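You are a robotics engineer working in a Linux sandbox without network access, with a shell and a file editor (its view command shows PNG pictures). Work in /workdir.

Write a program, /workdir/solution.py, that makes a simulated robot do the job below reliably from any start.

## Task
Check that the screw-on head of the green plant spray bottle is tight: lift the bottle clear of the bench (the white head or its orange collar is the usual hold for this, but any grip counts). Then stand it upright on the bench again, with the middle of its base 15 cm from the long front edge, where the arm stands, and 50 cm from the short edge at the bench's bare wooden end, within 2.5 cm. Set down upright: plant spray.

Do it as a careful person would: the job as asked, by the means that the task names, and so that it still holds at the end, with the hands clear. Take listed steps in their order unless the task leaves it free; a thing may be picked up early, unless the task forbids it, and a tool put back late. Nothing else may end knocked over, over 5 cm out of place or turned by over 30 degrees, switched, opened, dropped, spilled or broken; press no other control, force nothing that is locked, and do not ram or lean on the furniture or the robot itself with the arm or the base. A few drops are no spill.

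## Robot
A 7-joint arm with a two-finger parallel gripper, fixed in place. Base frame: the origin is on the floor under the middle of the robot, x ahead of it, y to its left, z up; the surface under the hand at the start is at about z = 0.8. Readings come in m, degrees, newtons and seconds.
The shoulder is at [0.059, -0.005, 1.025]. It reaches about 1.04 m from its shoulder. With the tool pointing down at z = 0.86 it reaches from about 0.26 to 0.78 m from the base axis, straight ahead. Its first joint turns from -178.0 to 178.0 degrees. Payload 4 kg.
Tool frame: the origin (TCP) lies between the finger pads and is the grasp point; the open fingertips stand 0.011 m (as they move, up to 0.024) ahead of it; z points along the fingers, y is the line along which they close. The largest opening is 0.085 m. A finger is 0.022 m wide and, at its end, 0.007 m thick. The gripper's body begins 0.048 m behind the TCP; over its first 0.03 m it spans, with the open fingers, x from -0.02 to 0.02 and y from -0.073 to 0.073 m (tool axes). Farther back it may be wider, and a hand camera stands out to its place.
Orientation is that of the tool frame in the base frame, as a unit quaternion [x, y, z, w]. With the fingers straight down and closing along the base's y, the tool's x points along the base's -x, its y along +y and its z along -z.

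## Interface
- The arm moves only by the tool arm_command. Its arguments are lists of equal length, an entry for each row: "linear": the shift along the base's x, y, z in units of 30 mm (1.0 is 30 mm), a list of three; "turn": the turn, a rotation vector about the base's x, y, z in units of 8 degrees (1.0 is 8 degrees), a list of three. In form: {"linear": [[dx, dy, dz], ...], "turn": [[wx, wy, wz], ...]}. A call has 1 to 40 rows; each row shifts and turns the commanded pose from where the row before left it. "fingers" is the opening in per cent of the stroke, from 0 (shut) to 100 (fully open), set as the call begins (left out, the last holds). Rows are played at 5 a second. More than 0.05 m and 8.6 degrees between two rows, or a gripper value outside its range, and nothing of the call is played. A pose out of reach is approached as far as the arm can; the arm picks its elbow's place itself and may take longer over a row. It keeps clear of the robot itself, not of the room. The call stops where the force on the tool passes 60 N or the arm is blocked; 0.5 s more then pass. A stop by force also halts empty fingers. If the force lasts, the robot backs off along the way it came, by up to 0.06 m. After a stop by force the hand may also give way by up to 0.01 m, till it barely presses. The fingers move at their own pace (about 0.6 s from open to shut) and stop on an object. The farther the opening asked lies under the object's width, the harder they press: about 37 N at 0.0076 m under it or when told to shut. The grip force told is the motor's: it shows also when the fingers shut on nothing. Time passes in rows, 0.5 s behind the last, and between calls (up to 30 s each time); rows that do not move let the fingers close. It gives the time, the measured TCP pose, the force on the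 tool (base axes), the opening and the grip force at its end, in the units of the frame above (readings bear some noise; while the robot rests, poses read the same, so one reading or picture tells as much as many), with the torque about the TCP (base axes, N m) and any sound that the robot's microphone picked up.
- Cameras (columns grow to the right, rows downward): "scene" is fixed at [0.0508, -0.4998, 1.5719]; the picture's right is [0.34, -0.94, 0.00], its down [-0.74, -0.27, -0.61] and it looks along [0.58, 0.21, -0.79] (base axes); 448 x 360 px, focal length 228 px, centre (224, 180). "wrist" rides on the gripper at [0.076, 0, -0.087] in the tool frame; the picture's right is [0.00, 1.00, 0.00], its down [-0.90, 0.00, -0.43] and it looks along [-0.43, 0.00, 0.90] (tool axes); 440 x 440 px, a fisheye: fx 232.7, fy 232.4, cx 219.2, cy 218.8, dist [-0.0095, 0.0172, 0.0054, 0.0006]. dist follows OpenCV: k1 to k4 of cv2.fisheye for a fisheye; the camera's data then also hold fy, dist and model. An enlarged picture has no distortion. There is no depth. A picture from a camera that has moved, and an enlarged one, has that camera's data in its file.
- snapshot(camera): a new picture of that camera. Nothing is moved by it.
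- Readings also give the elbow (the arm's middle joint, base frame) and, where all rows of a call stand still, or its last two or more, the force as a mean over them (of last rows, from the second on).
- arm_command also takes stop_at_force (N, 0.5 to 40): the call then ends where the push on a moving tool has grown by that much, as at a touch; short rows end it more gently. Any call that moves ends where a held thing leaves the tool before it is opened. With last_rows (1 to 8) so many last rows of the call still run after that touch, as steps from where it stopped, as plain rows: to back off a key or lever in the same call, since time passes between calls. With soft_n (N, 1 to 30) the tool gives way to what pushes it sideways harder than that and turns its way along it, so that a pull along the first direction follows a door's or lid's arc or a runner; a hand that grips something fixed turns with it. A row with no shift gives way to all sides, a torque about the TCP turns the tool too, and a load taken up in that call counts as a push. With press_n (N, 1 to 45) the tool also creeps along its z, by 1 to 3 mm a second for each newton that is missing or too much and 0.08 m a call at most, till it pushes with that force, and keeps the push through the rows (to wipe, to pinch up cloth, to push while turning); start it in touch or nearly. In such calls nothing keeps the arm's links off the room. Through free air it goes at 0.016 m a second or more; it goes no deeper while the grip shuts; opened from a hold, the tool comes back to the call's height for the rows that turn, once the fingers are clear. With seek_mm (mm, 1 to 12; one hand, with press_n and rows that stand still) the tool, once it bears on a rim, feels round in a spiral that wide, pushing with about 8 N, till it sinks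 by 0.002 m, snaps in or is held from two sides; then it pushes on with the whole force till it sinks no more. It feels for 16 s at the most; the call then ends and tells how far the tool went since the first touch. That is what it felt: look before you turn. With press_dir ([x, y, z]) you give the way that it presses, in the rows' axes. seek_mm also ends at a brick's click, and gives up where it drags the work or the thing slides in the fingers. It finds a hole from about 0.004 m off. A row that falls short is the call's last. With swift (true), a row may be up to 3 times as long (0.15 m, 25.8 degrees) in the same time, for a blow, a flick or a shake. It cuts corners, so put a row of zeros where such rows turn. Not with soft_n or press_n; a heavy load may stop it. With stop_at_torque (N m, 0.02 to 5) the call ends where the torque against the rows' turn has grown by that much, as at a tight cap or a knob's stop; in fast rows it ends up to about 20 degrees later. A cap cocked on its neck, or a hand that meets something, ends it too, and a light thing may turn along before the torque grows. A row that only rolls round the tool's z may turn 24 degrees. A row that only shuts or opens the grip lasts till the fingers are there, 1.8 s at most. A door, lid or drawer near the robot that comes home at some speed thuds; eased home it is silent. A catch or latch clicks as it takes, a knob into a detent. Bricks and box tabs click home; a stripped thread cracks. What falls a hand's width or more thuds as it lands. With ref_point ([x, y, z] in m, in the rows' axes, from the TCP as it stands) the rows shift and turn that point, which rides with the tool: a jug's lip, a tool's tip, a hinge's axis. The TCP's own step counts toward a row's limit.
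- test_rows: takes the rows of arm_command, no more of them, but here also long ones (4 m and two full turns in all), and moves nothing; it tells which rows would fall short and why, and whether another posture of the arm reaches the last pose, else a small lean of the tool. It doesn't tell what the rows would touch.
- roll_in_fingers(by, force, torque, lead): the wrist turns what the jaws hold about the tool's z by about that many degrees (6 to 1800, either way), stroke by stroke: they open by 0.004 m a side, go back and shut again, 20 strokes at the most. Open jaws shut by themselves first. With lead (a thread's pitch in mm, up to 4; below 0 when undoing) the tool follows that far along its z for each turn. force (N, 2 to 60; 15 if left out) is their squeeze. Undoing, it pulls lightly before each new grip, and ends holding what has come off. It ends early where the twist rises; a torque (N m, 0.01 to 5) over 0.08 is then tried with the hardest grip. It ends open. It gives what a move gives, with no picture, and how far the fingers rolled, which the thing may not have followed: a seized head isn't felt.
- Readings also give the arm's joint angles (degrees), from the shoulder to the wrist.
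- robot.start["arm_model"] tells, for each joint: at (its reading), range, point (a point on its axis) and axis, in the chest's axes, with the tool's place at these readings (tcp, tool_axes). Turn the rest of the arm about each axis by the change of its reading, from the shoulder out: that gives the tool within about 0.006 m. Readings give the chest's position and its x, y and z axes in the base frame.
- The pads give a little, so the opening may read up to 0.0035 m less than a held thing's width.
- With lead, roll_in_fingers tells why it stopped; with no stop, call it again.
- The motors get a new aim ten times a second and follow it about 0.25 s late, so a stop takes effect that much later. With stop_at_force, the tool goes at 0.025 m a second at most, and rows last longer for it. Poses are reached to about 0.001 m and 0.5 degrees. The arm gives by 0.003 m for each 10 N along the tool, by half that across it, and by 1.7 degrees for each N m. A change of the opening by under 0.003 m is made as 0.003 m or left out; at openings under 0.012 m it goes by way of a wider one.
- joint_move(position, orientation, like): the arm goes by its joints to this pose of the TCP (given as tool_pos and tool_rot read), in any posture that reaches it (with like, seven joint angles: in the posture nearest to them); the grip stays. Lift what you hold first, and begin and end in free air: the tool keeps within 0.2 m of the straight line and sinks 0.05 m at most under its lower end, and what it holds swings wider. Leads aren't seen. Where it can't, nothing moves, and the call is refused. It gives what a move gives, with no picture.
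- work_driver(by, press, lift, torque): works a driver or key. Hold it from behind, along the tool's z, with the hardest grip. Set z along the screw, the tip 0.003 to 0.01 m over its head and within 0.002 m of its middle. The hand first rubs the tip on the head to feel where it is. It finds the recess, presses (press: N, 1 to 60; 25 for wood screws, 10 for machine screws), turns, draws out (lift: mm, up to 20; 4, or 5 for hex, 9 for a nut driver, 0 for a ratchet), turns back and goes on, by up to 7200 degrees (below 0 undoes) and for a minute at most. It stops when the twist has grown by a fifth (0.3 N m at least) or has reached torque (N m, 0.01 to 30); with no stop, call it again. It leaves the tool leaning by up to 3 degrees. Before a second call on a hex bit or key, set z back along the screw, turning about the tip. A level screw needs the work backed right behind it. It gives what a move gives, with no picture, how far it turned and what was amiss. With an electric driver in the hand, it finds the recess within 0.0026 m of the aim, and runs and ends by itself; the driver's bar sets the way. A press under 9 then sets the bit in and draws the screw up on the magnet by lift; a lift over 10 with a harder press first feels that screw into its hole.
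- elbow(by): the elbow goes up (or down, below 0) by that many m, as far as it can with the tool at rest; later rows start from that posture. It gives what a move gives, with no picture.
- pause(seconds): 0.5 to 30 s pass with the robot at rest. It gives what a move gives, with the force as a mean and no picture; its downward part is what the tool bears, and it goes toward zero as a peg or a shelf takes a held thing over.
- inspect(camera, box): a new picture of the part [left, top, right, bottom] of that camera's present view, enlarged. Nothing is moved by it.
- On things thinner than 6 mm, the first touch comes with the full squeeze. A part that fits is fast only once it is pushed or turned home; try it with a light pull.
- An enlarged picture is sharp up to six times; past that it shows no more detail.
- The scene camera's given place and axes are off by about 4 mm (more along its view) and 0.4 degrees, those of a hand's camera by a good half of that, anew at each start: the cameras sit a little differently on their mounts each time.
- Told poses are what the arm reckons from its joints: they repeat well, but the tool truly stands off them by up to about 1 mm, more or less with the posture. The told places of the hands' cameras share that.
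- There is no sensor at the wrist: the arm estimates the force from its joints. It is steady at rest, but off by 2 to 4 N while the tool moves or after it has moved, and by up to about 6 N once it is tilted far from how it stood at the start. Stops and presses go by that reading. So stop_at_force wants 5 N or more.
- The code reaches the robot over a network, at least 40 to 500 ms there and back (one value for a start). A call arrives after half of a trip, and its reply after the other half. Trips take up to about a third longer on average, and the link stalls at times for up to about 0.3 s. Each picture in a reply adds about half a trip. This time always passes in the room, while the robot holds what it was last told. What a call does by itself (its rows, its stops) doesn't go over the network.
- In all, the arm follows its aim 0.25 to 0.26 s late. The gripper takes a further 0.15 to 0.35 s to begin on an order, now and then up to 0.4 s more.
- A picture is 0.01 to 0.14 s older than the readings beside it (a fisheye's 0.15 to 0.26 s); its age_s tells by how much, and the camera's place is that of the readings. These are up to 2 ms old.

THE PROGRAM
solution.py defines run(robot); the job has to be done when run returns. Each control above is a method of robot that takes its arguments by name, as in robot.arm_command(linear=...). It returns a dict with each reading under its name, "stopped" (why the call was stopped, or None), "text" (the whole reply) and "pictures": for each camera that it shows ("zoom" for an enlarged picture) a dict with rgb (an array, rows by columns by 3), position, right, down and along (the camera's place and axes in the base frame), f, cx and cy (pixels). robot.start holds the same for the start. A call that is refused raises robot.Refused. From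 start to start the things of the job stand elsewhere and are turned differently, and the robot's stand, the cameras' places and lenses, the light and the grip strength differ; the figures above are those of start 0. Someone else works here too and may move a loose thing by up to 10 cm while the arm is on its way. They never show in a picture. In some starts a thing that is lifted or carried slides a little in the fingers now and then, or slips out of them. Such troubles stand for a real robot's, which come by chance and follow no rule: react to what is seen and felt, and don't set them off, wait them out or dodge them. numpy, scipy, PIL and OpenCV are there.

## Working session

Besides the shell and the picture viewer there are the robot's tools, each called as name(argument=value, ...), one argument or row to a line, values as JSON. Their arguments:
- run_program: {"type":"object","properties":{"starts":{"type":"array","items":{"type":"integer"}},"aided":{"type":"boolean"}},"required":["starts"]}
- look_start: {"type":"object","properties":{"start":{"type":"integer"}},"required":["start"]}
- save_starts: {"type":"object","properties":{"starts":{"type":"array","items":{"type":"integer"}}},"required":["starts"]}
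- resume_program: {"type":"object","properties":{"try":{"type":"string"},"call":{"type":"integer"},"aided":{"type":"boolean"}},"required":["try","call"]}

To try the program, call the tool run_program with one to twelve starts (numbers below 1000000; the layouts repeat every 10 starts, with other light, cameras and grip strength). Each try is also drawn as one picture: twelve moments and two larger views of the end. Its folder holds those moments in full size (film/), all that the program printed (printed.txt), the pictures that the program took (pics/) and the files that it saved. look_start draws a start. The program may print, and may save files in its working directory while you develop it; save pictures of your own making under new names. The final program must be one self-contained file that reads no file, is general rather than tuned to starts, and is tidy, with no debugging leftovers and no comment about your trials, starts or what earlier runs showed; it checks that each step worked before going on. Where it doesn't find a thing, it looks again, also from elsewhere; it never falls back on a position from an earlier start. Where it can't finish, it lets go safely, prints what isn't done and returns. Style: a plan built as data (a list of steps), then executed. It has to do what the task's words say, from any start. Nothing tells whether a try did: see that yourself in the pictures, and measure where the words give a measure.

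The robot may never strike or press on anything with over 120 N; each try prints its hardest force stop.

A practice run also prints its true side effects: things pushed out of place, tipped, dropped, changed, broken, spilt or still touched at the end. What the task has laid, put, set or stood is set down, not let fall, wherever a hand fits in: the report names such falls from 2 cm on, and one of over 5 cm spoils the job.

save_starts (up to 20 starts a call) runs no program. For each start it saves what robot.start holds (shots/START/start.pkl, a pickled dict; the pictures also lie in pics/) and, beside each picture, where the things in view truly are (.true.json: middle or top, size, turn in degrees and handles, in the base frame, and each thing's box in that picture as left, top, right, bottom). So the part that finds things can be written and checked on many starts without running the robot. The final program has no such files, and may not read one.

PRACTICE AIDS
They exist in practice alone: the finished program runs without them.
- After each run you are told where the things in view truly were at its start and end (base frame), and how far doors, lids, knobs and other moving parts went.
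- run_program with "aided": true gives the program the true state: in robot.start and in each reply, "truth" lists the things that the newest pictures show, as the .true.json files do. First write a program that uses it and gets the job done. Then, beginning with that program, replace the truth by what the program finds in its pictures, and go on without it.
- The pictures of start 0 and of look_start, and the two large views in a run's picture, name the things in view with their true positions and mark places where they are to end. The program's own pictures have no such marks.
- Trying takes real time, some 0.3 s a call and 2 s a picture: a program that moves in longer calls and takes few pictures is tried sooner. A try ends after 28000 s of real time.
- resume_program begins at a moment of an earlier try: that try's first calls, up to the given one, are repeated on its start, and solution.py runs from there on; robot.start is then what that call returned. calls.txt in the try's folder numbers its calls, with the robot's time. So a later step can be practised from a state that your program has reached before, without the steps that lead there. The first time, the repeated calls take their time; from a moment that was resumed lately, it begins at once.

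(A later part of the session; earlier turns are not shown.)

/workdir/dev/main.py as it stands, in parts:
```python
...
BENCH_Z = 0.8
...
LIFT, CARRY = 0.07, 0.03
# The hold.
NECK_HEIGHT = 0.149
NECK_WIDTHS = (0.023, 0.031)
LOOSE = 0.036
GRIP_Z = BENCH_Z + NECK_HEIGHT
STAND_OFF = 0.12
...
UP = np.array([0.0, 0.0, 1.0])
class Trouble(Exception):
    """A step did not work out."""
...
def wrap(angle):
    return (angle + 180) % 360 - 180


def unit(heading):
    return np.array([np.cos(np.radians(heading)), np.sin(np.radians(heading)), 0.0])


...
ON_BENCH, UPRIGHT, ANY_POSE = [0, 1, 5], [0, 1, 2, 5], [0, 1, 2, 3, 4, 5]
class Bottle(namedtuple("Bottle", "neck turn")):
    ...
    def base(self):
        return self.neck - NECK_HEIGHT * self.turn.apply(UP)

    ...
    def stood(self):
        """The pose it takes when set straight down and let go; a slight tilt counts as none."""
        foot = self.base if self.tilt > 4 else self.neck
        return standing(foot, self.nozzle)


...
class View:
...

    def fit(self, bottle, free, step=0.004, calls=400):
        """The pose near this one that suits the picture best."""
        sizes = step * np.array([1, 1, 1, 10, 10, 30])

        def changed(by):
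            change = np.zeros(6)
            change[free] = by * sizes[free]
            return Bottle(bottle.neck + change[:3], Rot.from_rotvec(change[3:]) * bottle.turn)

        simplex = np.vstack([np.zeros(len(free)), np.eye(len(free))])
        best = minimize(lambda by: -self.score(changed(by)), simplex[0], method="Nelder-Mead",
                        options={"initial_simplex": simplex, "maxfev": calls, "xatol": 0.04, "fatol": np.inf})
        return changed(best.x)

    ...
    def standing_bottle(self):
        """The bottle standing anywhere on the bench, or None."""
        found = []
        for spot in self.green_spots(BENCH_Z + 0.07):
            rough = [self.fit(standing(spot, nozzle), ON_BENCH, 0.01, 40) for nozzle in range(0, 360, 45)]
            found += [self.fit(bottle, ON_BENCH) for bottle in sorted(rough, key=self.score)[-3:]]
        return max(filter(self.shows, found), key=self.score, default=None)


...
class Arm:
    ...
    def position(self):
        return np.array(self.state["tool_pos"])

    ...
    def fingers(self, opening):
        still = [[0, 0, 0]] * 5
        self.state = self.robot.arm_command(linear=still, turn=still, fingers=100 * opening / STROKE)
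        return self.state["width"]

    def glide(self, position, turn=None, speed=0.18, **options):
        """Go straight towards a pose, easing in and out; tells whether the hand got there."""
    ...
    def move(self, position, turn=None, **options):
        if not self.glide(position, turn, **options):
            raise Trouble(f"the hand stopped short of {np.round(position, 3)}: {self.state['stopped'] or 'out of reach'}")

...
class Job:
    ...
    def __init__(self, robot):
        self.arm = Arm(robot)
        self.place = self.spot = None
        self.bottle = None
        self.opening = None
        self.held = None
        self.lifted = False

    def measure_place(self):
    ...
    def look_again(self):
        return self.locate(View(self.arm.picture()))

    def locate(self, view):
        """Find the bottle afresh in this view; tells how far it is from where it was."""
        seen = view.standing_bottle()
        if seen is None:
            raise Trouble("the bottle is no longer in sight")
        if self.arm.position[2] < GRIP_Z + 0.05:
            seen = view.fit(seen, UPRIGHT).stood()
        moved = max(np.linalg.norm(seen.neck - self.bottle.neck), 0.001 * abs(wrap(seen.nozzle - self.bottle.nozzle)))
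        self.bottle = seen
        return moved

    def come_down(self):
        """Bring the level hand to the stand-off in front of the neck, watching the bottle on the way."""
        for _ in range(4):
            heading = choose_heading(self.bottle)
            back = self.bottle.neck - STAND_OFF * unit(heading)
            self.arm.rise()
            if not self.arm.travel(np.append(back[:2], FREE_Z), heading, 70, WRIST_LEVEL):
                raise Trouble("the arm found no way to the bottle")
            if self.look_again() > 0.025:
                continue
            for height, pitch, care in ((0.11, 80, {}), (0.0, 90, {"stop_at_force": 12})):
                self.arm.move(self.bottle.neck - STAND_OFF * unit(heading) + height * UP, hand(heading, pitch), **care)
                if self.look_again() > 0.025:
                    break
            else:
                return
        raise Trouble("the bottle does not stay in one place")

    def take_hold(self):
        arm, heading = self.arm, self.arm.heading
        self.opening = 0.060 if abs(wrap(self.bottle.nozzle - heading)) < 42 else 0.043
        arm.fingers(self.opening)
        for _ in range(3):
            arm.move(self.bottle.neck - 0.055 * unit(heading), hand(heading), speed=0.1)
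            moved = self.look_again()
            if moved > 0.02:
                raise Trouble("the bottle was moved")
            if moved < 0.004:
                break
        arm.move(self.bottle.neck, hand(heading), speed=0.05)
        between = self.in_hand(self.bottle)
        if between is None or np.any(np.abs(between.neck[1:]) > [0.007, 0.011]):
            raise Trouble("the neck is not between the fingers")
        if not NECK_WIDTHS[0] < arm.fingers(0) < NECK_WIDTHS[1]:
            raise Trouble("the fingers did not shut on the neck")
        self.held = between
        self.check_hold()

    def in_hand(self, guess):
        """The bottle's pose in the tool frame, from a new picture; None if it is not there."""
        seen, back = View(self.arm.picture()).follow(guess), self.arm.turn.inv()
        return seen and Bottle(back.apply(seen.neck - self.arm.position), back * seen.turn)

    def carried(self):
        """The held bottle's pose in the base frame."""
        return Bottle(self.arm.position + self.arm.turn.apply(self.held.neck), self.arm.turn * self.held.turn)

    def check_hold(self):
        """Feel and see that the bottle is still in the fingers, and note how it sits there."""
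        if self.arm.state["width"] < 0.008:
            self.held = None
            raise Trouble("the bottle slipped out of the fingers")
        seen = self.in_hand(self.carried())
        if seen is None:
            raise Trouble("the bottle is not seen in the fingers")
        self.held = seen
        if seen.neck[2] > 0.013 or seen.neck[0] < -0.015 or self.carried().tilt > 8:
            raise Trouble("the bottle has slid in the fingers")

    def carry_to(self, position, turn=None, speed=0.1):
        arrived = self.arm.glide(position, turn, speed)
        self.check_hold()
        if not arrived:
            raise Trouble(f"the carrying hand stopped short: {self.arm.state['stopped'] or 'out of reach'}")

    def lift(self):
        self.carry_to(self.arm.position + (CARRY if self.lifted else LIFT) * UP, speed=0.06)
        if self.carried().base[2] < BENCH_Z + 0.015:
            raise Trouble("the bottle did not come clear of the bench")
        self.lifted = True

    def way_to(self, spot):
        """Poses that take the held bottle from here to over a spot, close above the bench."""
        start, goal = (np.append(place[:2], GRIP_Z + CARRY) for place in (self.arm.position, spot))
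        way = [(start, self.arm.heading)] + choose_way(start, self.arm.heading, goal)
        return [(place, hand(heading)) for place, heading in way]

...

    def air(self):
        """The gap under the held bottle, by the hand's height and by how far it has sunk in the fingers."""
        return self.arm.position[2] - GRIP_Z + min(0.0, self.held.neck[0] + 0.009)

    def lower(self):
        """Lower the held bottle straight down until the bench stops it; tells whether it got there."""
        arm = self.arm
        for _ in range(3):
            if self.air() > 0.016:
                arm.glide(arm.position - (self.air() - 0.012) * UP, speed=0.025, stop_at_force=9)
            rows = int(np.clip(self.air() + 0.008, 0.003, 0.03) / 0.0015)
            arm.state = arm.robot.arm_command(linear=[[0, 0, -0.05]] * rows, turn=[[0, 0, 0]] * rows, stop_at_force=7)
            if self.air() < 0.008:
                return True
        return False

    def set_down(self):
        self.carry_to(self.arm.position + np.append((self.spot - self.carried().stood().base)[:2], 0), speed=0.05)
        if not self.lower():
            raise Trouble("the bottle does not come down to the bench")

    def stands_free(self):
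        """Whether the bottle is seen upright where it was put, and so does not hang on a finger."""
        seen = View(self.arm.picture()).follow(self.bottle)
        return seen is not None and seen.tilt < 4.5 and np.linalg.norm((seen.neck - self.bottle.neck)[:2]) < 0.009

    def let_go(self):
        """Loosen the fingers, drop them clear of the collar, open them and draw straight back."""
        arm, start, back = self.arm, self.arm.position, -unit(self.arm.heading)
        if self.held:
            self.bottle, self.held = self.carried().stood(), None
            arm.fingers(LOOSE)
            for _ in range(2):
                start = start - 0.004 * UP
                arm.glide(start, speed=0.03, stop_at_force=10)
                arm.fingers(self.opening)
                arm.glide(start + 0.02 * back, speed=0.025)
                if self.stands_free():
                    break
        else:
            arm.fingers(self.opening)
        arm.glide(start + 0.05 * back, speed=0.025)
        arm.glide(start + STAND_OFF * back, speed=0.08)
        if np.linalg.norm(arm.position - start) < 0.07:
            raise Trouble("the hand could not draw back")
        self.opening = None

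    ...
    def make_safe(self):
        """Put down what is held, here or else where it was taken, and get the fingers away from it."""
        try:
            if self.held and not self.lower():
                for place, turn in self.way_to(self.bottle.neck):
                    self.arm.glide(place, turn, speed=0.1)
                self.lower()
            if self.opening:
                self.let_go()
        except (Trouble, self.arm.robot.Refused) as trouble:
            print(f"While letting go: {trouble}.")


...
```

```bash
cd /workdir && grep -n -A14 "take it under" runs/014_start54/out.txt | head -42 | cut -c1-170; echo; grep -B7 -A22 -m1 TROUBLE runs/014_start50/out.txt | cut -c1-170; echo;  grep -B7 -A24 -m1 TROUBLE runs/014_start57/out.txt | cut -c1-170; grep -c "" runs/014_start54/out.txt; grep "arm_c" runs/014_start54/out.txt | grep "w 0.0[23]" | cut -c1-120
```

```text
22:== take it under the collar
23-arm_c 45.2 [0.5076, -0.3165, 0.9494] F [-1.2 -0.5  2.4] w 0.0432 q [-71, 56, -4, 120, 74, -86, -4]  
24-arm_c 47.6 [0.5842, -0.3067, 0.9486] F [-1.7 -1.6  0.5] w 0.0432 q [-63, 57, -8, 115, 65, -80, -5]  
25-   look 6 ([0.632, -0.292, 0.912], -90.0, 0, [0.8, 1.025]) -0.0
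26-      seen neck [ 0.6387 -0.3019  0.949 ] noz 90 tilt 0.0 ERR [ 6.7 -1.9  0.5] -0  0.0031
27-arm_c 51.1 [0.6391, -0.3019, 0.9491] F [-1.2 -3.3  1.3] w 0.0432 q [-58, 58, -10, 109, 59, -76, -7]  
28-   look 7 ([0.632, -0.292, 0.912], -90.0, 0, [0.8, 1.025]) -0.0
29-      held ([-9.8, 0.3, -2.1], 'neck [ 0.6371 -0.3024  0.9393] noz 90 tilt 1.6 ERR [ 5.1 -2.4 -9.2] 0')
30-arm_c 53.9 [0.6393, -0.302, 0.9493] F [-0.6 -1.   1.6] w 0.032 q [-57, 58, -10, 109, 59, -76, -7]  
31-TROUBLE the fingers did not shut on the neck
32-arm_c 56.1 [0.639, -0.3026, 0.9486] F [-0.2 -0.8  2.1] w 0.0428 q [-58, 58, -10, 109, 59, -76, -7]  
33-arm_c 60.3 [0.5895, -0.3062, 0.9498] F [ 0.8 -1.6  1.5] w 0.0428 q [-62, 57, -8, 114, 64, -80, -5]  
34-arm_c 62.6 [0.5185, -0.312, 0.9494] F [-0.6 -2.5  1.5] w 0.0428 q [-70, 56, -5, 120, 72, -86, -3]  
35-== find the bottle
36-arm_c 65.7 [0.5194, -0.3123, 1.1604] F [-0.9 -1.9  1.5] w 0.0428 q [-70, 25, -6, 117, 75, -76, -36]  
--
49:== take it under the collar
50-arm_c 97.1 [0.5122, -0.3378, 0.9483] F [ 0.8 -1.7  1.2] w 0.0428 q [-73, 58, -5, 105, 87, -85, -16]  
51-arm_c 99.5 [0.5866, -0.3149, 0.9491] F [-1.2 -1.6  1.6] w 0.0428 q [-66, 59, -9, 103, 79, -79, -17]  
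52-   look 12 ([0.632, -0.292, 0.912], -90.0, 0, [0.8, 1.025]) -0.0
53-      seen neck [ 0.639 -0.301  0.949] noz 92 tilt 0.0 ERR [ 7.  -1.   0.5] 2  0.0008
54-arm_c 102.9 [0.6385, -0.3012, 0.9488] F [-1.7 -1.3  1.5] w 0.0428 q [-61, 60, -11, 100, 75, -75, -17]  
55-   look 13 ([0.632, -0.292, 0.912], -90.0, 0, [0.8, 1.025]) -0.0
56-      held ([-9.6, -0.2, -0.3], 'neck [ 0.6382 -0.3011  0.9392] noz 90 tilt 0.1 ERR [ 6.2 -1.1 -9.3] 0')
57-arm_c 105.8 [0.6384, -0.301, 0.949] F [-0.5  0.   2.4] w 0.0323 q [-61, 60, -11, 100, 75, -75, -17]  
58-TROUBLE the fingers did not shut on the neck
59-arm_c 108.0 [0.6384, -0.301, 0.949] F [-0.1  0.7  1.6] w 0.0428 q [-61, 60, -11, 100, 75, -75, -17]  
60-arm_c 112.2 [0.5908, -0.3139, 0.9492] F [ 0.4 -0.9  2.4] w 0.0428 q [-66, 59, -9, 103, 79, -78, -17]  
61-arm_c 114.6 [0.5218, -0.3331, 0.949] F [-0.1 -1.3  2.7] w 0.0428 q [-73, 58, -6, 106, 86, -84, -16]  
62-== find the bottle
63-arm_c 117.6 [0.5221, -0.3323, 1.1601] F [-0.3 -1.4  0.2] w 0.0428 q [-74, 32, -8, 103, 87, -82, -44]  
--
76:== take it under the collar
77-arm_c 149.3 [0.5123, -0.3376, 0.9498] F [-0.9 -2.4  1.4] w 0.0428 q [-73, 58, -4, 106, 87, -85, -16]  
78-arm_c 151.7 [0.5881, -0.3152, 0.9489] F [-1.3 -0.3  1.2] w 0.0428 q [-65, 59, -8, 103, 79, -79, -17]  
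79-   look 18 ([0.632, -0.292, 0.912], -90.0, 0, [0.8, 1.025]) -0.0
80-      seen neck [ 0.6392 -0.3014  0.949 ] noz 90 tilt 0.0 ERR [ 7.2 -1.4  0.5] 0  0.0023
81-arm_c 155.1 [0.639, -0.3017, 0.9488] F [-2.2 -0.5  2.3] w 0.0428 q [-60, 60, -10, 100, 74, -75, -17]  
82-   look 19 ([0.632, -0.292, 0.912], -90.0, 0, [0.8, 1.025]) -0.0
83-      held ([-9.3, -0.6, -0.3], 'neck [ 0.6386 -0.3011  0.9395] noz 90 tilt 0.4 ERR [ 6.6 -1.1 -9. ] 0')
84-arm_c 157.8 [0.6389, -0.3016, 0.9492] F [-2.2  0.2  2.6] w 0.0323 q [-60, 60, -10, 100, 74, -75, -17]  
85-TROUBLE the fingers did not shut on the neck

arm_c 55.6 [0.582, -0.2373, 0.98] F [ 2.   0.6 -4.2] w 0.0278 q [-66, 53, -14, 112, 80, -76, -12]  
   look 10 ([0.581, -0.229, 0.943], -80.0, 0, [0.83, 1.056]) -0.0
      held ([-2.4, 1.2, -0.6], 'neck [ 0.5819 -0.2386  0.9776] noz 100 tilt 0.8 ERR [-0.5 -1.7 -1.9] 0')
arm_c 57.1 [0.5821, -0.2376, 0.9792] F [ 2.4  0.7 -4.3] w 0.0429 q [-66, 54, -14, 112, 80, -76, -12]  
arm_c 59.3 [0.5821, -0.2375, 0.9795] F [ 3.2  1.2 -0.1] w 0.0352 q [-66, 54, -14, 112, 80, -76, -12]  
   look 11 ([0.582, -0.241, 0.915], -76.0, 12, [0.795, 1.035]) -0.0
      held ([-25.1, 7.1, -6.8], 'neck [ 0.5782 -0.2464  0.9544] noz 103 tilt 15.0 ERR [-5.8  2.4  2.9] -1')
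TROUBLE the bottle has slid in the fingers
arm_c 61.0 [0.5823, -0.2374, 0.9795] F [2.4 1.3 0. ] w 0.0352 q [-66, 54, -14, 112, 80, -76, -12] stopped in row 5: the force on the tool changed by as much as was asked;
arm_c 62.4 [0.5824, -0.2373, 0.9795] F [1.4 0.4 0.3] w 0.0352 q [-66, 54, -14, 112, 80, -76, -12] stopped in row 4: the force on the tool changed by as much as was asked;
arm_c 63.8 [0.5825, -0.2373, 0.9795] F [1.6 0.3 0.2] w 0.0352 q [-66, 54, -14, 112, 80, -76, -12] stopped in row 4: the force on the tool changed by as much as was asked;
arm_c 65.0 [0.5825, -0.2373, 0.9795] F [ 1.6  0.3 -0.4] w 0.0352 q [-66, 54, -14, 112, 80, -76, -12]  
arm_c 68.0 [0.5855, -0.3715, 0.9788] F [2.1 2.2 2. ] w 0.0344 q [-70, 60, -10, 88, 90, -80, -33]  
arm_c 69.7 [0.5858, -0.3726, 0.9784] F [3.4 1.3 0. ] w 0.0344 q [-70, 60, -10, 88, 90, -80, -32] stopped in row 6: the force on the tool changed by as much as was asked; 
arm_c 71.2 [0.5857, -0.3721, 0.9784] F [2.5 1.1 1.3] w 0.0344 q [-70, 60, -10, 88, 90, -80, -32] stopped in row 4: the force on the tool changed by as much as was asked; 
arm_c 72.8 [0.5859, -0.3721, 0.9784] F [2.8 0.9 0.1] w 0.0344 q [-70, 60, -10, 88, 90, -80, -32] stopped in row 5: the force on the tool changed by as much as was asked; 
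arm_c 74.3 [0.5852, -0.3718, 0.9779] F [ 2.1 -0.1 -1.1] w 0.0366 q [-70, 60, -10, 88, 90, -80, -33]  
arm_c 75.5 [0.5861, -0.3723, 0.9749] F [ 3.7 -0.1 -0.2] w 0.0366 q [-70, 60, -10, 88, 90, -80, -32]  
arm_c 77.3 [0.5861, -0.3725, 0.9748] F [ 3.  -0.  -0.8] w 0.0425 q [-70, 60, -10, 88, 90, -80, -32]  
arm_c 79.4 [0.5673, -0.3787, 0.974] F [2.7 0.6 0.2] w 0.0429 q [-72, 60, -10, 88, 92, -81, -32]  
   look 12 ([0.573, -0.376, 0.915], -76.0, 10, [0.794, 1.035]) -0.0
      NOTFREE 18.1 [-8.3 34.7  0.1] neck [ 0.5693 -0.3852  0.9491] noz 95 tilt 18.1 ERR [-5.6 -1.4 -2.4] -9
arm_c 81.7 [0.5857, -0.372, 0.9707] F [ 3.1  1.1 -0.4] w 0.0425 q [-70, 60, -10, 88, 90, -80, -32]  
arm_c 83.3 [0.5856, -0.3721, 0.9707] F [ 3.   1.1 -0.3] w 0.0425 q [-70, 60, -10, 88, 90, -80, -32]  
arm_c 85.4 [0.5671, -0.3784, 0.9704] F [ 3.  -0.3 -0.1] w 0.0429 q [-72, 60, -10, 88, 92, -81, -32]  
   look 13 ([0.573, -0.376, 0.915], -76.0, 10, [0.794, 1.035]) -0.0
      NOTFREE 41.6 [-16.5  29.2  -8.3] neck [ 0.5611 -0.3907  0.9407] noz 57 tilt 41.6 ERR [-13.8  -6.9 -10.8] -47
arm_c 88.5 [0.5387, -0.3896, 0.9704] F [ 2.2 -0.5 -1. ] w 0.0429 q [-74, 60, -8, 88, 94, -84, -32]  
arm_c 90.6 [0.473, -0.4121, 0.9697] F [ 3.   1.1 -2.1] w 0.0425 q [-80, 60, -6, 88, 99, -90, -33]  
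== find the bottle

arm_c 52.8 [0.6574, 0.1873, 0.9784] F [-0.1 -1.4 -3.9] w 0.0276 q [-22, 56, -17, 105, 78, -71, -16]  
   look 10 ([0.655, 0.191, 0.942], -90.0, 1, [0.829, 1.055]) -0.0
      held ([0.3, 1.0, -1.9], 'neck [0.6573 0.1851 0.9787] noz 91 tilt 0.4 ERR [2.3 2.1 0.2] 1')
arm_c 54.6 [0.6572, 0.1874, 0.98] F [-0.6 -0.9 -2.4] w 0.0428 q [-22, 56, -17, 105, 78, -71, -17]  
arm_c 56.7 [0.6571, 0.1867, 0.9789] F [-0.4 -0.2  0.6] w 0.0348 q [-22, 56, -17, 105, 78, -71, -16]  
   look 11 ([0.662, 0.172, 0.915], -112.0, 15, [0.792, 1.037]) 
      held None
TROUBLE the bottle is not seen in the fingers
arm_c 58.5 [0.6566, 0.1876, 0.9786] F [-0.3 -1.2  0.5] w 0.0348 q [-22, 56, -17, 105, 78, -72, -16] stopped in row 4: the force on the tool changed by as much as was aske
arm_c 60.1 [0.6569, 0.188, 0.9786] F [-0.2 -1.1  0.6] w 0.0348 q [-22, 56, -17, 105, 78, -71, -16] stopped in row 5: the force on the tool changed by as much as was asked
arm_c 61.5 [0.6576, 0.1876, 0.9787] F [0.3 0.  0.9] w 0.0348 q [-22, 56, -17, 105, 78, -71, -16] stopped in row 4: the force on the tool changed by as much as was asked; 
arm_c 63.2 [0.6566, 0.1878, 0.9787] F [-1.2 -0.7  1.1] w 0.0348 q [-22, 56, -17, 105, 78, -71, -16] stopped in row 5: the force on the tool changed by as much as was aske
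arm_c 64.6 [0.6572, 0.1876, 0.9786] F [-0.9 -1.9  0.7] w 0.0348 q [-22, 56, -17, 105, 78, -71, -16] stopped in row 4: the force on the tool changed by as much as was aske
arm_c 66.3 [0.6576, 0.1875, 0.9787] F [-1.9 -1.7  0.9] w 0.0348 q [-22, 56, -17, 104, 78, -71, -16] stopped in row 5: the force on the tool changed by as much as was aske
arm_c 67.6 [0.6572, 0.187, 0.9789] F [-0.7 -3.2 -0.6] w 0.0348 q [-22, 56, -17, 105, 78, -71, -16]  
arm_c 70.5 [0.6939, 0.076, 0.9792] F [ 1.  -1.4  0.1] w 0.0348 q [-30, 59, -13, 90, 90, -78, -31]  
arm_c 72.0 [0.6942, 0.0763, 0.9792] F [-0.3 -2.   0.3] w 0.0348 q [-30, 59, -13, 90, 90, -77, -31] stopped in row 4: the force on the tool changed by as much as was asked
arm_c 73.6 [0.6943, 0.0764, 0.9792] F [ 0.7 -1.6  0.7] w 0.0348 q [-30, 59, -13, 90, 90, -77, -31] stopped in row 5: the force on the tool changed by as much as was asked
arm_c 75.1 [0.6942, 0.0763, 0.9792] F [ 0.2 -1.5  1. ] w 0.0348 q [-30, 59, -13, 90, 90, -77, -31] stopped in row 4: the force on the tool changed by as much as was asked
arm_c 77.0 [0.6941, 0.0763, 0.9792] F [ 0.5 -1.7  0.5] w 0.0348 q [-30, 59, -13, 90, 90, -77, -31] stopped in row 6: the force on the tool changed by as much as was asked
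arm_c 78.5 [0.6943, 0.0764, 0.9792] F [ 0.9 -0.5 -1. ] w 0.0348 q [-30, 59, -13, 90, 90, -77, -31] stopped in row 4: the force on the tool changed by as much as was asked
arm_c 80.1 [0.6937, 0.0763, 0.9791] F [ 1.2 -1.8 -0.7] w 0.0348 q [-30, 59, -13, 90, 90, -77, -30] stopped in row 5: the force on the tool changed by as much as was asked
arm_c 81.8 [0.694, 0.0762, 0.9788] F [ 0.8 -2.1 -1.1] w 0.0359 q [-30, 59, -13, 90, 90, -77, -31]  
arm_c 83.0 [0.6937, 0.0758, 0.975] F [ 0.4 -1.9 -1.3] w 0.0359 q [-30, 60, -13, 90, 90, -77, -31]  
arm_c 85.1 [0.6936, 0.0757, 0.9749] F [ 0.4 -1.9 -1.5] w 0.06 q [-30, 60, -13, 90, 90, -77, -31]  
arm_c 87.3 [0.6848, 0.06, 0.9742] F [ 1.4 -0.1 -2.8] w 0.06 q [-32, 60, -12, 91, 92, -79, -30]  
   look 12 ([0.692, 0.047, 0.914], -126.0, 5, [0.797, 1.03]) 
      NOTFREE 1.4 [12.1 -4.8 -2.7] neck [0.7058 0.0693 0.9463] noz 53 tilt 1.4 ERR [18.5 28.8 -4.2] -1
arm_c 89.6 [0.6929, 0.076, 0.9726] F [-1.9 -3.2  1.6] w 0.06 q [-30, 60, -13, 90, 91, -77, -30]  
arm_c 91.2 [0.6934, 0.076, 0.9722] F [-2.1 -3.1  1.7] w 0.06 q [-30, 60, -13, 90, 91, -77, -30]  
arm_c 93.5 [0.6838, 0.0595, 0.97] F [ 0.2 -2.4 -3.6] w 0.06 q [-32, 60, -12, 91, 92, -79, -30]  
   look 13 ([0.684, 0.034, 0.913], -136.0, 1, [0.8, 1.026]) 
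192
arm_c 53.9 [0.6393, -0.302, 0.9493] F [-0.6 -1.   1.6] w 0.032 q [-57, 58, -10, 109, 59, -76, -7]  
arm_c 105.8 [0.6384, -0.301, 0.949] F [-0.5  0.   2.4] w 0.0323 q [-61, 60, -11, 100, 75, -75, -17]  
arm_c 157.8 [0.6389, -0.3016, 0.9492] F [-2.2  0.2  2.6] w 0.0323 q [-60, 60, -10, 100, 74, -75, -17]  
arm_c 209.7 [0.6396, -0.3009, 0.9494] F [-0.6 -1.2  1.2] w 0.0323 q [-61, 60, -11, 100, 74, -74, -17]  
arm_c 261.1 [0.6388, -0.3012, 0.949] F [-1.2 -0.3  1.1] w 0.0323 q [-61, 60, -11, 100, 75, -75, -17]  
arm_c 316.2 [0.6384, -0.3017, 0.9491] F [-0.8 -1.4  0.8] w 0.0323 q [-61, 60, -10, 100, 74, -75, -17]  
```

```bash
cd /workdir && cat > dev/replay.py <<'E'
import numpy as np, cv2
def run(robot):
    st=[robot.start]; ims=[]
    def look(tag):
        r=robot.snapshot(camera='wrist'); t={x['name']:x for x in r['truth']}; b=t.get('plant spray')
        s=st[0]; print(tag, s['tool_pos'], s['width'], b and (b['centre'],b['yaw'],b['tilt'],b['foot_top_z']))
        im=r['pictures']['wrist']['rgb'][:,:,::-1].copy(); cv2.putText(im,tag,(5,20),0,0.6,(0,0,255),2); ims.append(im)
    z=[[0,0,0]]*5
    def fing(w): st[0]=robot.arm_command(linear=z,turn=z,fingers=100*w/0.085)
    def go(p):
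        d=p-np.array(st[0]['tool_pos']); st[0]=robot.arm_command(linear=[list(d/0.06)]*2+[[0,0,0]],turn=[[0,0,0]]*3)
    p0=np.array(st[0]['tool_pos']); print(st[0]['tool_rot'])
    for back in (0,0.008):
        for h in (0.949,0.948,0.947,0.946,0.944,0.942):
            go(np.array([p0[0]-back,p0[1]-back*0.1,h])); fing(0); look(f'shut {back} {h}'); fing(0.043)
    cv2.imwrite('/tmp/x.png',np.hstack([ims[0],ims[3],ims[6]])); cv2.imwrite('sheet.png',np.hstack([ims[0],ims[3],ims[6]]))
E
cp dev/replay.py solution.py; sed -n 12,22p runs/014_start54/calls.txt
```

```text
12 42.4 s arm_command
13 42.7 s snapshot
14 45.2 s arm_command
15 47.6 s arm_command
16 47.9 s snapshot
17 51.1 s arm_command
18 51.4 s snapshot
19 53.9 s arm_command
20 56.1 s arm_command
21 60.3 s arm_command
22 62.6 s arm_command
```

resume_program(
  try="014_start54",
  call=18,
  aided=true,
)

```text
start 54: the program ran to its end; ended at 128 s after 48 calls; force stops 0; side effects: none; picture: runs/015_start54/film.png
truly, at the start (base frame, m): plant spray middle [0.632, -0.292, 0.912], turned -90.0 degrees; bench front top [0.595, -0.34, 0.8], turned -90.0 degrees; plant spray trigger middle [0.632, -0.261, 0.98], turned to -0.0 degrees (shut 0.0, open 20.0)
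truly, at the end (base frame, m): plant spray middle [0.632, -0.293, 0.912], turned -90.0 degrees; bench front top [0.595, -0.34, 0.8], turned -90.0 degrees; plant spray trigger middle [0.633, -0.262, 0.98], turned to -0.0 degrees (shut 0.0, open 20.0)
truly, parts that move: plant spray trigger turns from 0 (shut) to 20 (open) degrees: -0 at the start, -0 to -0 on the way, -0 at the end; pliers handle turns from 0 (shut) to 14 (open) degrees: 14 at the start, 14 to 14 on the way, 14 at the end
[0.704, 0.031, 0.709, -0.032]
shut 0 0.949 [0.6394, -0.3018, 0.9496] 0.032 ([0.632, -0.292, 0.913], -90.0, 0, [0.8, 1.025])
shut 0 0.948 [0.6387, -0.3013, 0.9478] 0.0275 ([0.632, -0.292, 0.912], -90.0, 0, [0.8, 1.025])
shut 0 0.947 [0.6391, -0.3018, 0.9474] 0.0275 ([0.632, -0.293, 0.913], -90.0, 0, [0.8, 1.025])
shut 0 0.946 [0.6391, -0.3018, 0.9453] 0.0275 ([0.632, -0.292, 0.912], -90.0, 0, [0.8, 1.025])
shut 0 0.944 [0.6388, -0.3019, 0.9442] 0.0275 ([0.632, -0.293, 0.913], -90.0, 0, [0.8, 1.025])
shut 0 0.942 [0.6389, -0.3014, 0.9425] 0.0286 ([0.632, -0.292, 0.912], -90.0, 0, [0.8, 1.025])
shut 0.008 0.949 [0.6309, -0.303, 0.9489] 0.0323 ([0.633, -0.293, 0.913], -90.0, 0, [0.8, 1.025])
shut 0.008 0.948 [0.6309, -0.3031, 0.948] 0.0275 ([0.633, -0.293, 0.913], -90.0, 0, [0.8, 1.025])
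shut 0.008 0.947 [0.6304, -0.3023, 0.9465] 0.0279 ([0.632, -0.293, 0.912], -90.0, 0, [0.8, 1.025])
shut 0.008 0.946 [0.6308, -0.3022, 0.9455] 0.0279 ([0.632, -0.293, 0.912], -90.0, 0, [0.8, 1.025])
shut 0.008 0.944 [0.631, -0.3032, 0.9447] 0.0279 ([0.633, -0.293, 0.913], -90.0, 0, [0.8, 1.025])
shut 0.008 0.942 [0.6305, -0.3021, 0.9424] 0.0289 ([0.632, -0.293, 0.912], -90.0, 0, [0.8, 1.025])
```

View /workdir/runs/015_start54/sheet.png

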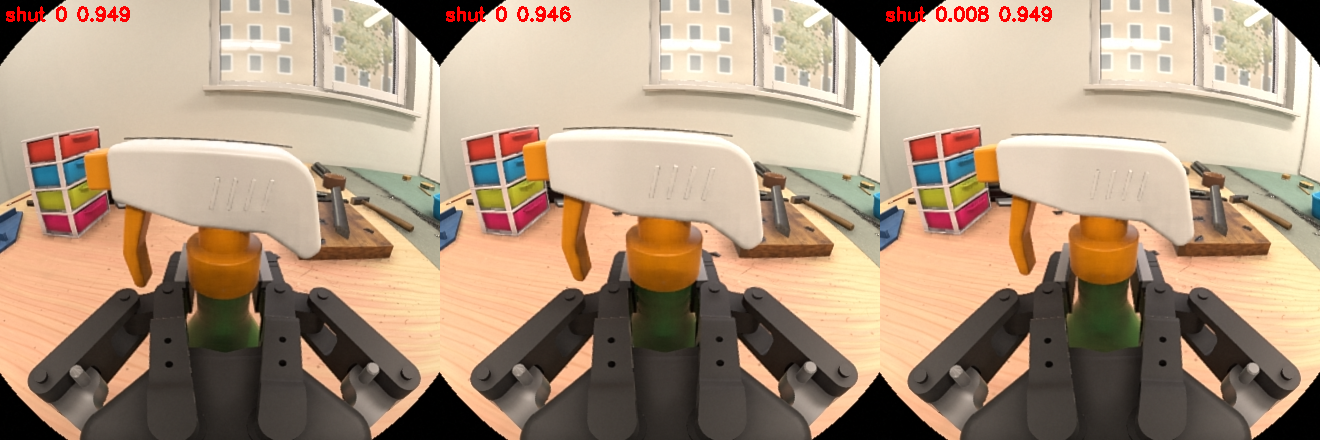

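```bash
cd /workdir && grep -E "seen|joint|TROUBLE" runs/014_start54/out.txt | cut -c1-150 | tail -16; python3 - <<'E'
import pickle
L=pickle.load(open('/workdir/runs/014_start54/log.pkl','rb')); print(len(L))
E
```

```text
      seen neck [ 0.6389 -0.3015  0.949 ] noz 91 tilt 0.0 ERR [ 6.9 -1.5  0.5] 1  0.0017
TROUBLE the fingers did not shut on the neck
joint 284.3 [0.4498, 0.1501, 1.2506] F [-1.4 -1.4  0. ] w 0.0428 q [50, 10, -1, 73, 43, 99, -89]  
joint 296.6 [0.51, -0.3252, 1.1601] F [0.3 0.  1.5] w 0.0428 q [-66, 22, 2, 96, 104, -74, -65]  
      seen neck [ 0.6302 -0.3069  0.949 ] noz 90 tilt 0.0 ERR [-1.8 -6.9  0.5] -0  0.0134
      seen neck [ 0.6271 -0.3074  0.949 ] noz 85 tilt 0.0 ERR [-4.9 -7.4  0.5] -5  0.005
      seen neck [ 0.6407 -0.301   0.949 ] noz 92 tilt 0.0 ERR [ 8.7 -1.   0.5] 2  0.015
      seen neck [ 0.6387 -0.3014  0.949 ] noz 90 tilt 0.0 ERR [ 6.7 -1.4  0.5] -0  0.0021
TROUBLE the fingers did not shut on the neck
joint 338.2 [0.4498, 0.1498, 1.2498] F [ 1.1 -0.7  0.9] w 0.0428 q [48, 10, -3, 73, 43, 99, -89]  
joint 348.5 [0.5109, -0.3271, 1.1595] F [ 1.6 -0.8  1.1] w 0.0428 q [-66, 22, 2, 96, 104, -75, -65]  
      seen neck [ 0.6304 -0.3067  0.949 ] noz 88 tilt 0.0 ERR [-1.6 -6.7  0.5] -2  0.0113
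      seen neck [ 0.628  -0.3068  0.949 ] noz 88 tilt 0.0 ERR [-4.  -6.8  0.5] -2  0.0025
      seen neck [ 0.6407 -0.3008  0.949 ] noz 91 tilt 0.0 ERR [ 8.7 -0.8  0.5] 1  0.0141
      seen neck [ 0.6271 -0.3069  0.949 ] noz 48 tilt 0.0 ERR [-4.9 -6.9  0.5] -42 MOVED 0.0434
TROUBLE the bottle was moved
43
```

```bash
cd /workdir && python3 - <<'E'
s=open('dev/main.py').read()
def rep(a,b):
    global s
    assert s.count(a)==1,a
    s=s.replace(a,b)
rep('''NECK_HEIGHT = 0.149
NECK_WIDTHS = (0.023, 0.031)
''','''NECK_HEIGHT = 0.148
NECK_WIDTHS = (0.0245, 0.0308)
''')
rep('''LOOSE = 0.036
''','')
rep('''        self.held = None
        self.lifted = False
''','''        self.held = None
        self.level = GRIP_Z
''')
a=s.index('    def locate(self, view):'); b=s.index('    def come_down(self):')
s=s[:a]+'''    def locate(self, view):
        """Find the bottle afresh in this view; tells how far it is from where it was."""
        seen = view.standing_bottle()
        if self.arm.position[2] < GRIP_Z + 0.05:
            seen = view.best(view.fit(guess, UPRIGHT) for guess in (seen, self.bottle) if guess)
        if seen is None:
            raise Trouble("the bottle is no longer in sight")
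        before, self.bottle = self.bottle, seen.stood()
        return max(np.linalg.norm(self.bottle.neck - before.neck), 0.001 * abs(wrap(seen.nozzle - before.nozzle)))

'''+s[b:]
rep('''        return max(filter(self.shows, found), key=self.score, default=None)
''','''        return self.best(found)
''')
rep('''    def fit(self, bottle, free''','''    def best(self, bottles):
        return max(filter(self.shows, bottles), key=self.score, default=None)

    def fit(self, bottle, free''')
s=s.replace("self.look_again() > 0.025","self.look_again() > 0.035")
a=s.index('        if not NECK_WIDTHS[0] < arm.fingers(0)'); b=s.index('    def in_hand(self')
s=s[:a]+'''        self.feel_for_neck()
        self.held = between
        self.check_hold()

    def on_neck(self):
        return NECK_WIDTHS[0] < self.arm.state["width"] < NECK_WIDTHS[1]

    def feel_for_neck(self):
        """Shut the fingers at the height where they read the neck, which is narrower than collar and shoulder."""
        arm = self.arm
        for offset in (0.0, -0.003, 0.003, -0.006):
            self.level = GRIP_Z + offset
            if offset:
                arm.fingers(self.opening)
                arm.move(np.append(arm.position[:2], self.level), speed=0.03)
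            arm.fingers(0)
            if self.on_neck():
                return
        raise Trouble("the fingers did not shut on the neck")

'''+s[b:]
a=s.index('        seen = self.in_hand(self.carried())'); b=s.index('    def carry_to(')
s=s[:a]+'''        seen = self.in_hand(self.carried())
        self.held = seen or self.held
        if not seen or not self.on_neck() or seen.neck[2] > 0.013 or self.carried().tilt > 8:
            raise Trouble("the bottle has slid in the fingers")

'''+s[b:]
rep('''        self.carry_to(self.arm.position + (CARRY if self.lifted else LIFT) * UP, speed=0.06)
        if self.carried().base[2] < BENCH_Z + 0.015:
            raise Trouble("the bottle did not come clear of the bench")
        self.lifted = True
''','''        self.carry_to(self.arm.position + LIFT * UP, speed=0.06)
        if self.carried().base[2] < BENCH_Z + LIFT / 2:
            raise Trouble("the bottle did not come clear of the bench")
''')
rep("np.append(place[:2], GRIP_Z + CARRY)","np.append(place[:2], self.level + CARRY)")
a=s.index('    def air(self):'); b=s.index('    def set_down(self):')
s=s[:a]+'''    def lower(self):
        """Lower the held bottle until something stops it; tells whether that is at the bench's height."""
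        arm = self.arm
        for _ in range(3):
            if arm.position[2] > self.level + 0.017:
                arm.glide(np.append(arm.position[:2], self.level + 0.013), speed=0.025, stop_at_force=9)
            rows = int(np.clip(arm.position[2] - self.level + 0.008, 0.003, 0.03) / 0.0015)
            arm.state = arm.robot.arm_command(linear=[[0, 0, -0.05]] * rows, turn=[[0, 0, 0]] * rows, stop_at_force=7)
            if arm.position[2] < self.level + 0.009:
                return True
        return False

'''+s[b:]
a=s.index('    def let_go(self):'); b=s.index('        arm.glide(start + 0.05 * back')
s=s[:a]+'''    def let_go(self):
        """Loosen the fingers, drop them clear of the collar, open them and draw straight back."""
        arm, start, back = self.arm, self.arm.position, -unit(self.arm.heading)
        if self.held:
            self.bottle, self.held = self.carried().stood(), None
            arm.fingers(0.036 if self.on_neck() else 0.043)
            for drop in (0.003, 0.007):
                start[2] = self.level - drop
                arm.glide(start, speed=0.03, stop_at_force=10)
                arm.fingers(self.opening)
                arm.glide(start + 0.02 * back, speed=0.025)
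                if self.stands_free():
                    break
        else:
            arm.fingers(self.opening)
'''+s[b:]
rep("if self.held and not self.lower():","if self.held and not self.lower() and self.on_neck():")
open('dev/main.py','w').write(s)
E
(cat dev/main.py dev/wrap.py; echo; echo "MODES=['drop2','drop3','drop4']"; cat dev/fault.py) > solution.py; python3 -c "import solution"
```

```text
(no output)
```

run_program(
  starts=[50,54,57,52],
  aided=true,
)

```text
start 50: the program ran to its end; ended at 298 s after 103 calls; force stops 0; side effects: spray tipped; spray was dropped, not set down; plant spray was let fall 13 cm into its place; picture: runs/016_start50/film.png
truly, at the start (base frame, m): plant spray middle [0.586, -0.362, 0.912], turned -90.0 degrees; bench front top [0.545, -0.24, 0.8], turned -90.0 degrees; plant spray trigger middle [0.586, -0.331, 0.98], turned to -0.0 degrees (shut 0.0, open 20.0)
truly, at the end (base frame, m): plant spray middle [0.756, 0.222, 0.822], turned -61.0 degrees; bench front top [0.545, -0.24, 0.8], turned -90.0 degrees; plant spray trigger middle [0.8, 0.281, 0.816], turned to -0.0 degrees (shut 0.0, open 20.0); blue mini drawer middle [0.948, 0.206, 0.938], slid to 0.0 (shut 0.0, open 0.088); red mini drawer middle [0.948, 0.206, 0.996], slid to 0.0 (shut 0.0, open 0.088); green mini drawer middle [0.948, 0.206, 0.88], slid to 0.0 (shut 0.0, open 0.088); mini drawer tower middle [0.948, 0.212, 0.919], turned -90.0 degrees; pink mini drawer middle [0.948, 0.206, 0.822], slid to 0.0 (shut 0.0, open 0.088); front clamp screw middle [0.708, 0.46, 0.823], turned to 0.0 degrees (shut 0.0, open 1440.0); front clamp jaw middle [0.76, 0.46, 0.821], slid to 0.0 (shut 0.0, open 0.012);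 silver moulding offcut middle [1.058, 0.107, 0.809], turned 92.0 degrees
truly, parts that move: plant spray trigger turns from 0 (shut) to 20 (open) degrees: -0 at the start, -0 to -0 on the way, -0 at the end; red mini drawer slides from 0 (shut) to 88 (open) mm: 0 at the start, 0 to 0 on the way, 0 at the end; blue mini drawer slides from 0 (shut) to 88 (open) mm: 0 at the start, 0 to 0 on the way, 0 at the end; green mini drawer slides from 0 (shut) to 88 (open) mm: 0 at the start, 0 to 0 on the way, 0 at the end; pink mini drawer slides from 0 (shut) to 88 (open) mm: 0 at the start, 0 to 0 on the way, 0 at the end; front clamp screw turns from 0 (shut) to 1440 (open) degrees: 0 at the start, 0 to 0 on the way, 0 at the end; front clamp jaw slides from 0 (shut) to 12 (open) mm: 0 at the start, 0 to 0 on the way, 0 at the end
FAULT drop4
  width after 0.0344
Could not carry it to its place: the bottle has slid in the fingers.
Could not come down in front of it: the bottle is no longer in sight.
Could not come down in front of it: the bottle is no longer in sight.
Could not come down in front of it: the bottle is no longer in sight.
Could not come down in front of it: the bottle is no longer in sight.
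Could not come down in front of it: the bottle is no longer in sight.
Could not come down in front of it: the bottle does not stay in one place.
Not done: come down in front of it, take it under the collar, lift it clear of the bench, carry it to its place, set it down, let go, check how it stands, take the hand away.

start 54: the program ran to its end; ended at 300 s after 92 calls; force stops 0; side effects: spray tipped; spray was dropped, not set down; plant spray was let fall 29 cm into its place; picture: runs/016_start54/film.png
truly, at the start (base frame, m): plant spray middle [0.632, -0.292, 0.912], turned -90.0 degrees; bench front top [0.595, -0.34, 0.8], turned -90.0 degrees; plant spray trigger middle [0.632, -0.261, 0.98], turned to -0.0 degrees (shut 0.0, open 20.0)
truly, at the end (base frame, m): plant spray middle [0.778, -0.063, 0.822], turned -157.0 degrees; bench front top [0.595, -0.34, 0.8], turned -90.0 degrees; plant spray trigger middle [0.833, -0.113, 0.816], turned to -0.0 degrees (shut 0.0, open 20.0); pliers handle middle [0.635, 0.361, 0.806], turned to 14.0 degrees (shut 0.0, open 14.0); flat-nose pliers middle [0.602, 0.352, 0.807], turned -90.0 degrees; blue mini drawer middle [0.998, 0.106, 0.938], slid to -0.0 (shut 0.0, open 0.088); mini drawer tower middle [0.998, 0.112, 0.919], turned -90.0 degrees; red mini drawer middle [0.998, 0.106, 0.996], slid to 0.0 (shut 0.0, open 0.088); green mini drawer middle [0.998, 0.106, 0.88], slid to -0.0 (shut 0.0, open 0.088); pink mini drawer middle [0.998, 0.106, 0.822], slid to -0.0 (shut 0.0, open 0.088); corner clamp middle [0.911, 0.369, 0.817], turned -90.0 degrees
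truly, parts that move: plant spray trigger turns from 0 (shut) to 20 (open) degrees: -0 at the start, -0 to -0 on the way, -0 at the end; pliers handle turns from 0 (shut) to 14 (open) degrees: 14 at the start, 14 to 14 on the way, 14 at the end; red mini drawer slides from 0 (shut) to 88 (open) mm: 0 at the start, 0 to 0 on the way, 0 at the end; blue mini drawer slides from 0 (shut) to 88 (open) mm: -0 at the start, -0 to -0 on the way, -0 at the end; green mini drawer slides from 0 (shut) to 88 (open) mm: -0 at the start, -0 to -0 on the way, -0 at the end; front clamp screw turns from 0 (shut) to 1440 (open) degrees: 0 at the start, 0 to 0 on the way, 0 at the end; pink mini drawer slides from 0 (shut) to 88 (open) mm: -0 at the start, -0 to -0 on the way, -0 at the end; front clamp jaw slides from 0 (shut) to 12 (open) mm: 0 at the start, 0 to 0 on the way, 0 at the end
FAULT drop2
  width after 0.0357
Could not carry it to its place: the bottle has slid in the fingers.
Could not come down in front of it: the bottle is no longer in sight.
Could not come down in front of it: the bottle is no longer in sight.
Could not find the bottle: the bottle was not seen standing on the bench.
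Could not come down in front of it: the bottle is no longer in sight.
Could not come down in front of it: the bottle is no longer in sight.
Could not come down in front of it: the bottle is no longer in sight.
Not done: come down in front of it, take it under the collar, lift it clear of the bench, carry it to its place, set it down, let go, check how it stands, take the hand away.

start 57: the program ran to its end; ended at 167 s after 85 calls; force stops 0; side effects: none; picture: runs/016_start57/film.png
truly, at the start (base frame, m): plant spray middle [0.691, 0.079, 0.912], turned -90.0 degrees; bench front top [0.595, -0.24, 0.8], turned -90.0 degrees; plant spray trigger middle [0.691, 0.11, 0.98], turned to -0.0 degrees (shut 0.0, open 20.0)
truly, at the end (base frame, m): plant spray middle [0.617, 0.294, 0.912], turned -116.0 degrees; bench front top [0.595, -0.24, 0.8], turned -90.0 degrees
truly, parts that move: plant spray trigger turns from 0 (shut) to 20 (open) degrees: -0 at the start, -0 to -0 on the way, -0 at the end; red mini drawer slides from 0 (shut) to 88 (open) mm: 0 at the start, 0 to 0 on the way, 0 at the end; blue mini drawer slides from 0 (shut) to 88 (open) mm: -0 at the start, -0 to -0 on the way, -0 at the end; green mini drawer slides from 0 (shut) to 88 (open) mm: -0 at the start, -0 to -0 on the way, -0 at the end; pink mini drawer slides from 0 (shut) to 88 (open) mm: -0 at the start, -0 to -0 on the way, -0 at the end; front clamp screw turns from 0 (shut) to 1440 (open) degrees: 0 at the start, 0 to 0 on the way, 0 at the end; front clamp jaw slides from 0 (shut) to 12 (open) mm: 0 at the start, 0 to 0 on the way, 0 at the end; pliers handle turns from 0 (shut) to 14 (open) degrees: 14 at the start, 14 to 14 on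 the way, 14 at the end
FAULT drop4
  width after 0.0348
Could not carry it to its place: the bottle has slid in the fingers.
The bottle was lifted and stands upright 7 mm from its measured place.

start 52: the program ran to its end; ended at 194 s after 81 calls; force stops 0; side effects: none; picture: runs/016_start52/film.png
truly, at the start (base frame, m): plant spray middle [0.468, -0.087, 0.912], turned -90.0 degrees; bench front top [0.545, -0.29, 0.8], turned -90.0 degrees; plant spray trigger middle [0.468, -0.056, 0.98], turned to -0.0 degrees (shut 0.0, open 20.0)
truly, at the end (base frame, m): plant spray middle [0.572, 0.247, 0.912], turned -96.0 degrees; bench front top [0.545, -0.29, 0.8], turned -90.0 degrees; plant spray trigger middle [0.575, 0.278, 0.98], turned to -0.0 degrees (shut 0.0, open 20.0)
truly, parts that move: plant spray trigger turns from 0 (shut) to 20 (open) degrees: -0 at the start, -0 to -0 on the way, -0 at the end; front clamp screw turns from 0 (shut) to 1440 (open) degrees: 0 at the start, 0 to 0 on the way, 0 at the end; pliers handle turns from 0 (shut) to 14 (open) degrees: 14 at the start, 14 to 14 on the way, 14 at the end; front clamp jaw slides from 0 (shut) to 12 (open) mm: 0 at the start, 0 to 0 on the way, 0 at the end; red mini drawer slides from 0 (shut) to 88 (open) mm: 0 at the start, 0 to 0 on the way, 0 at the end; blue mini drawer slides from 0 (shut) to 88 (open) mm: -0 at the start, -0 to -0 on the way, -0 at the end; green mini drawer slides from 0 (shut) to 88 (open) mm: -0 at the start, -0 to -0 on the way, -0 at the end; pink mini drawer slides from 0 (shut) to 88 (open) mm: -0 at the start, -0 to -0 on the way, -0 at the end
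FAULT drop2
  width after 0.0425
Could not carry it to its place: the bottle has slid in the fingers.
The bottle was lifted and stands upright 5 mm from its measured place.
```

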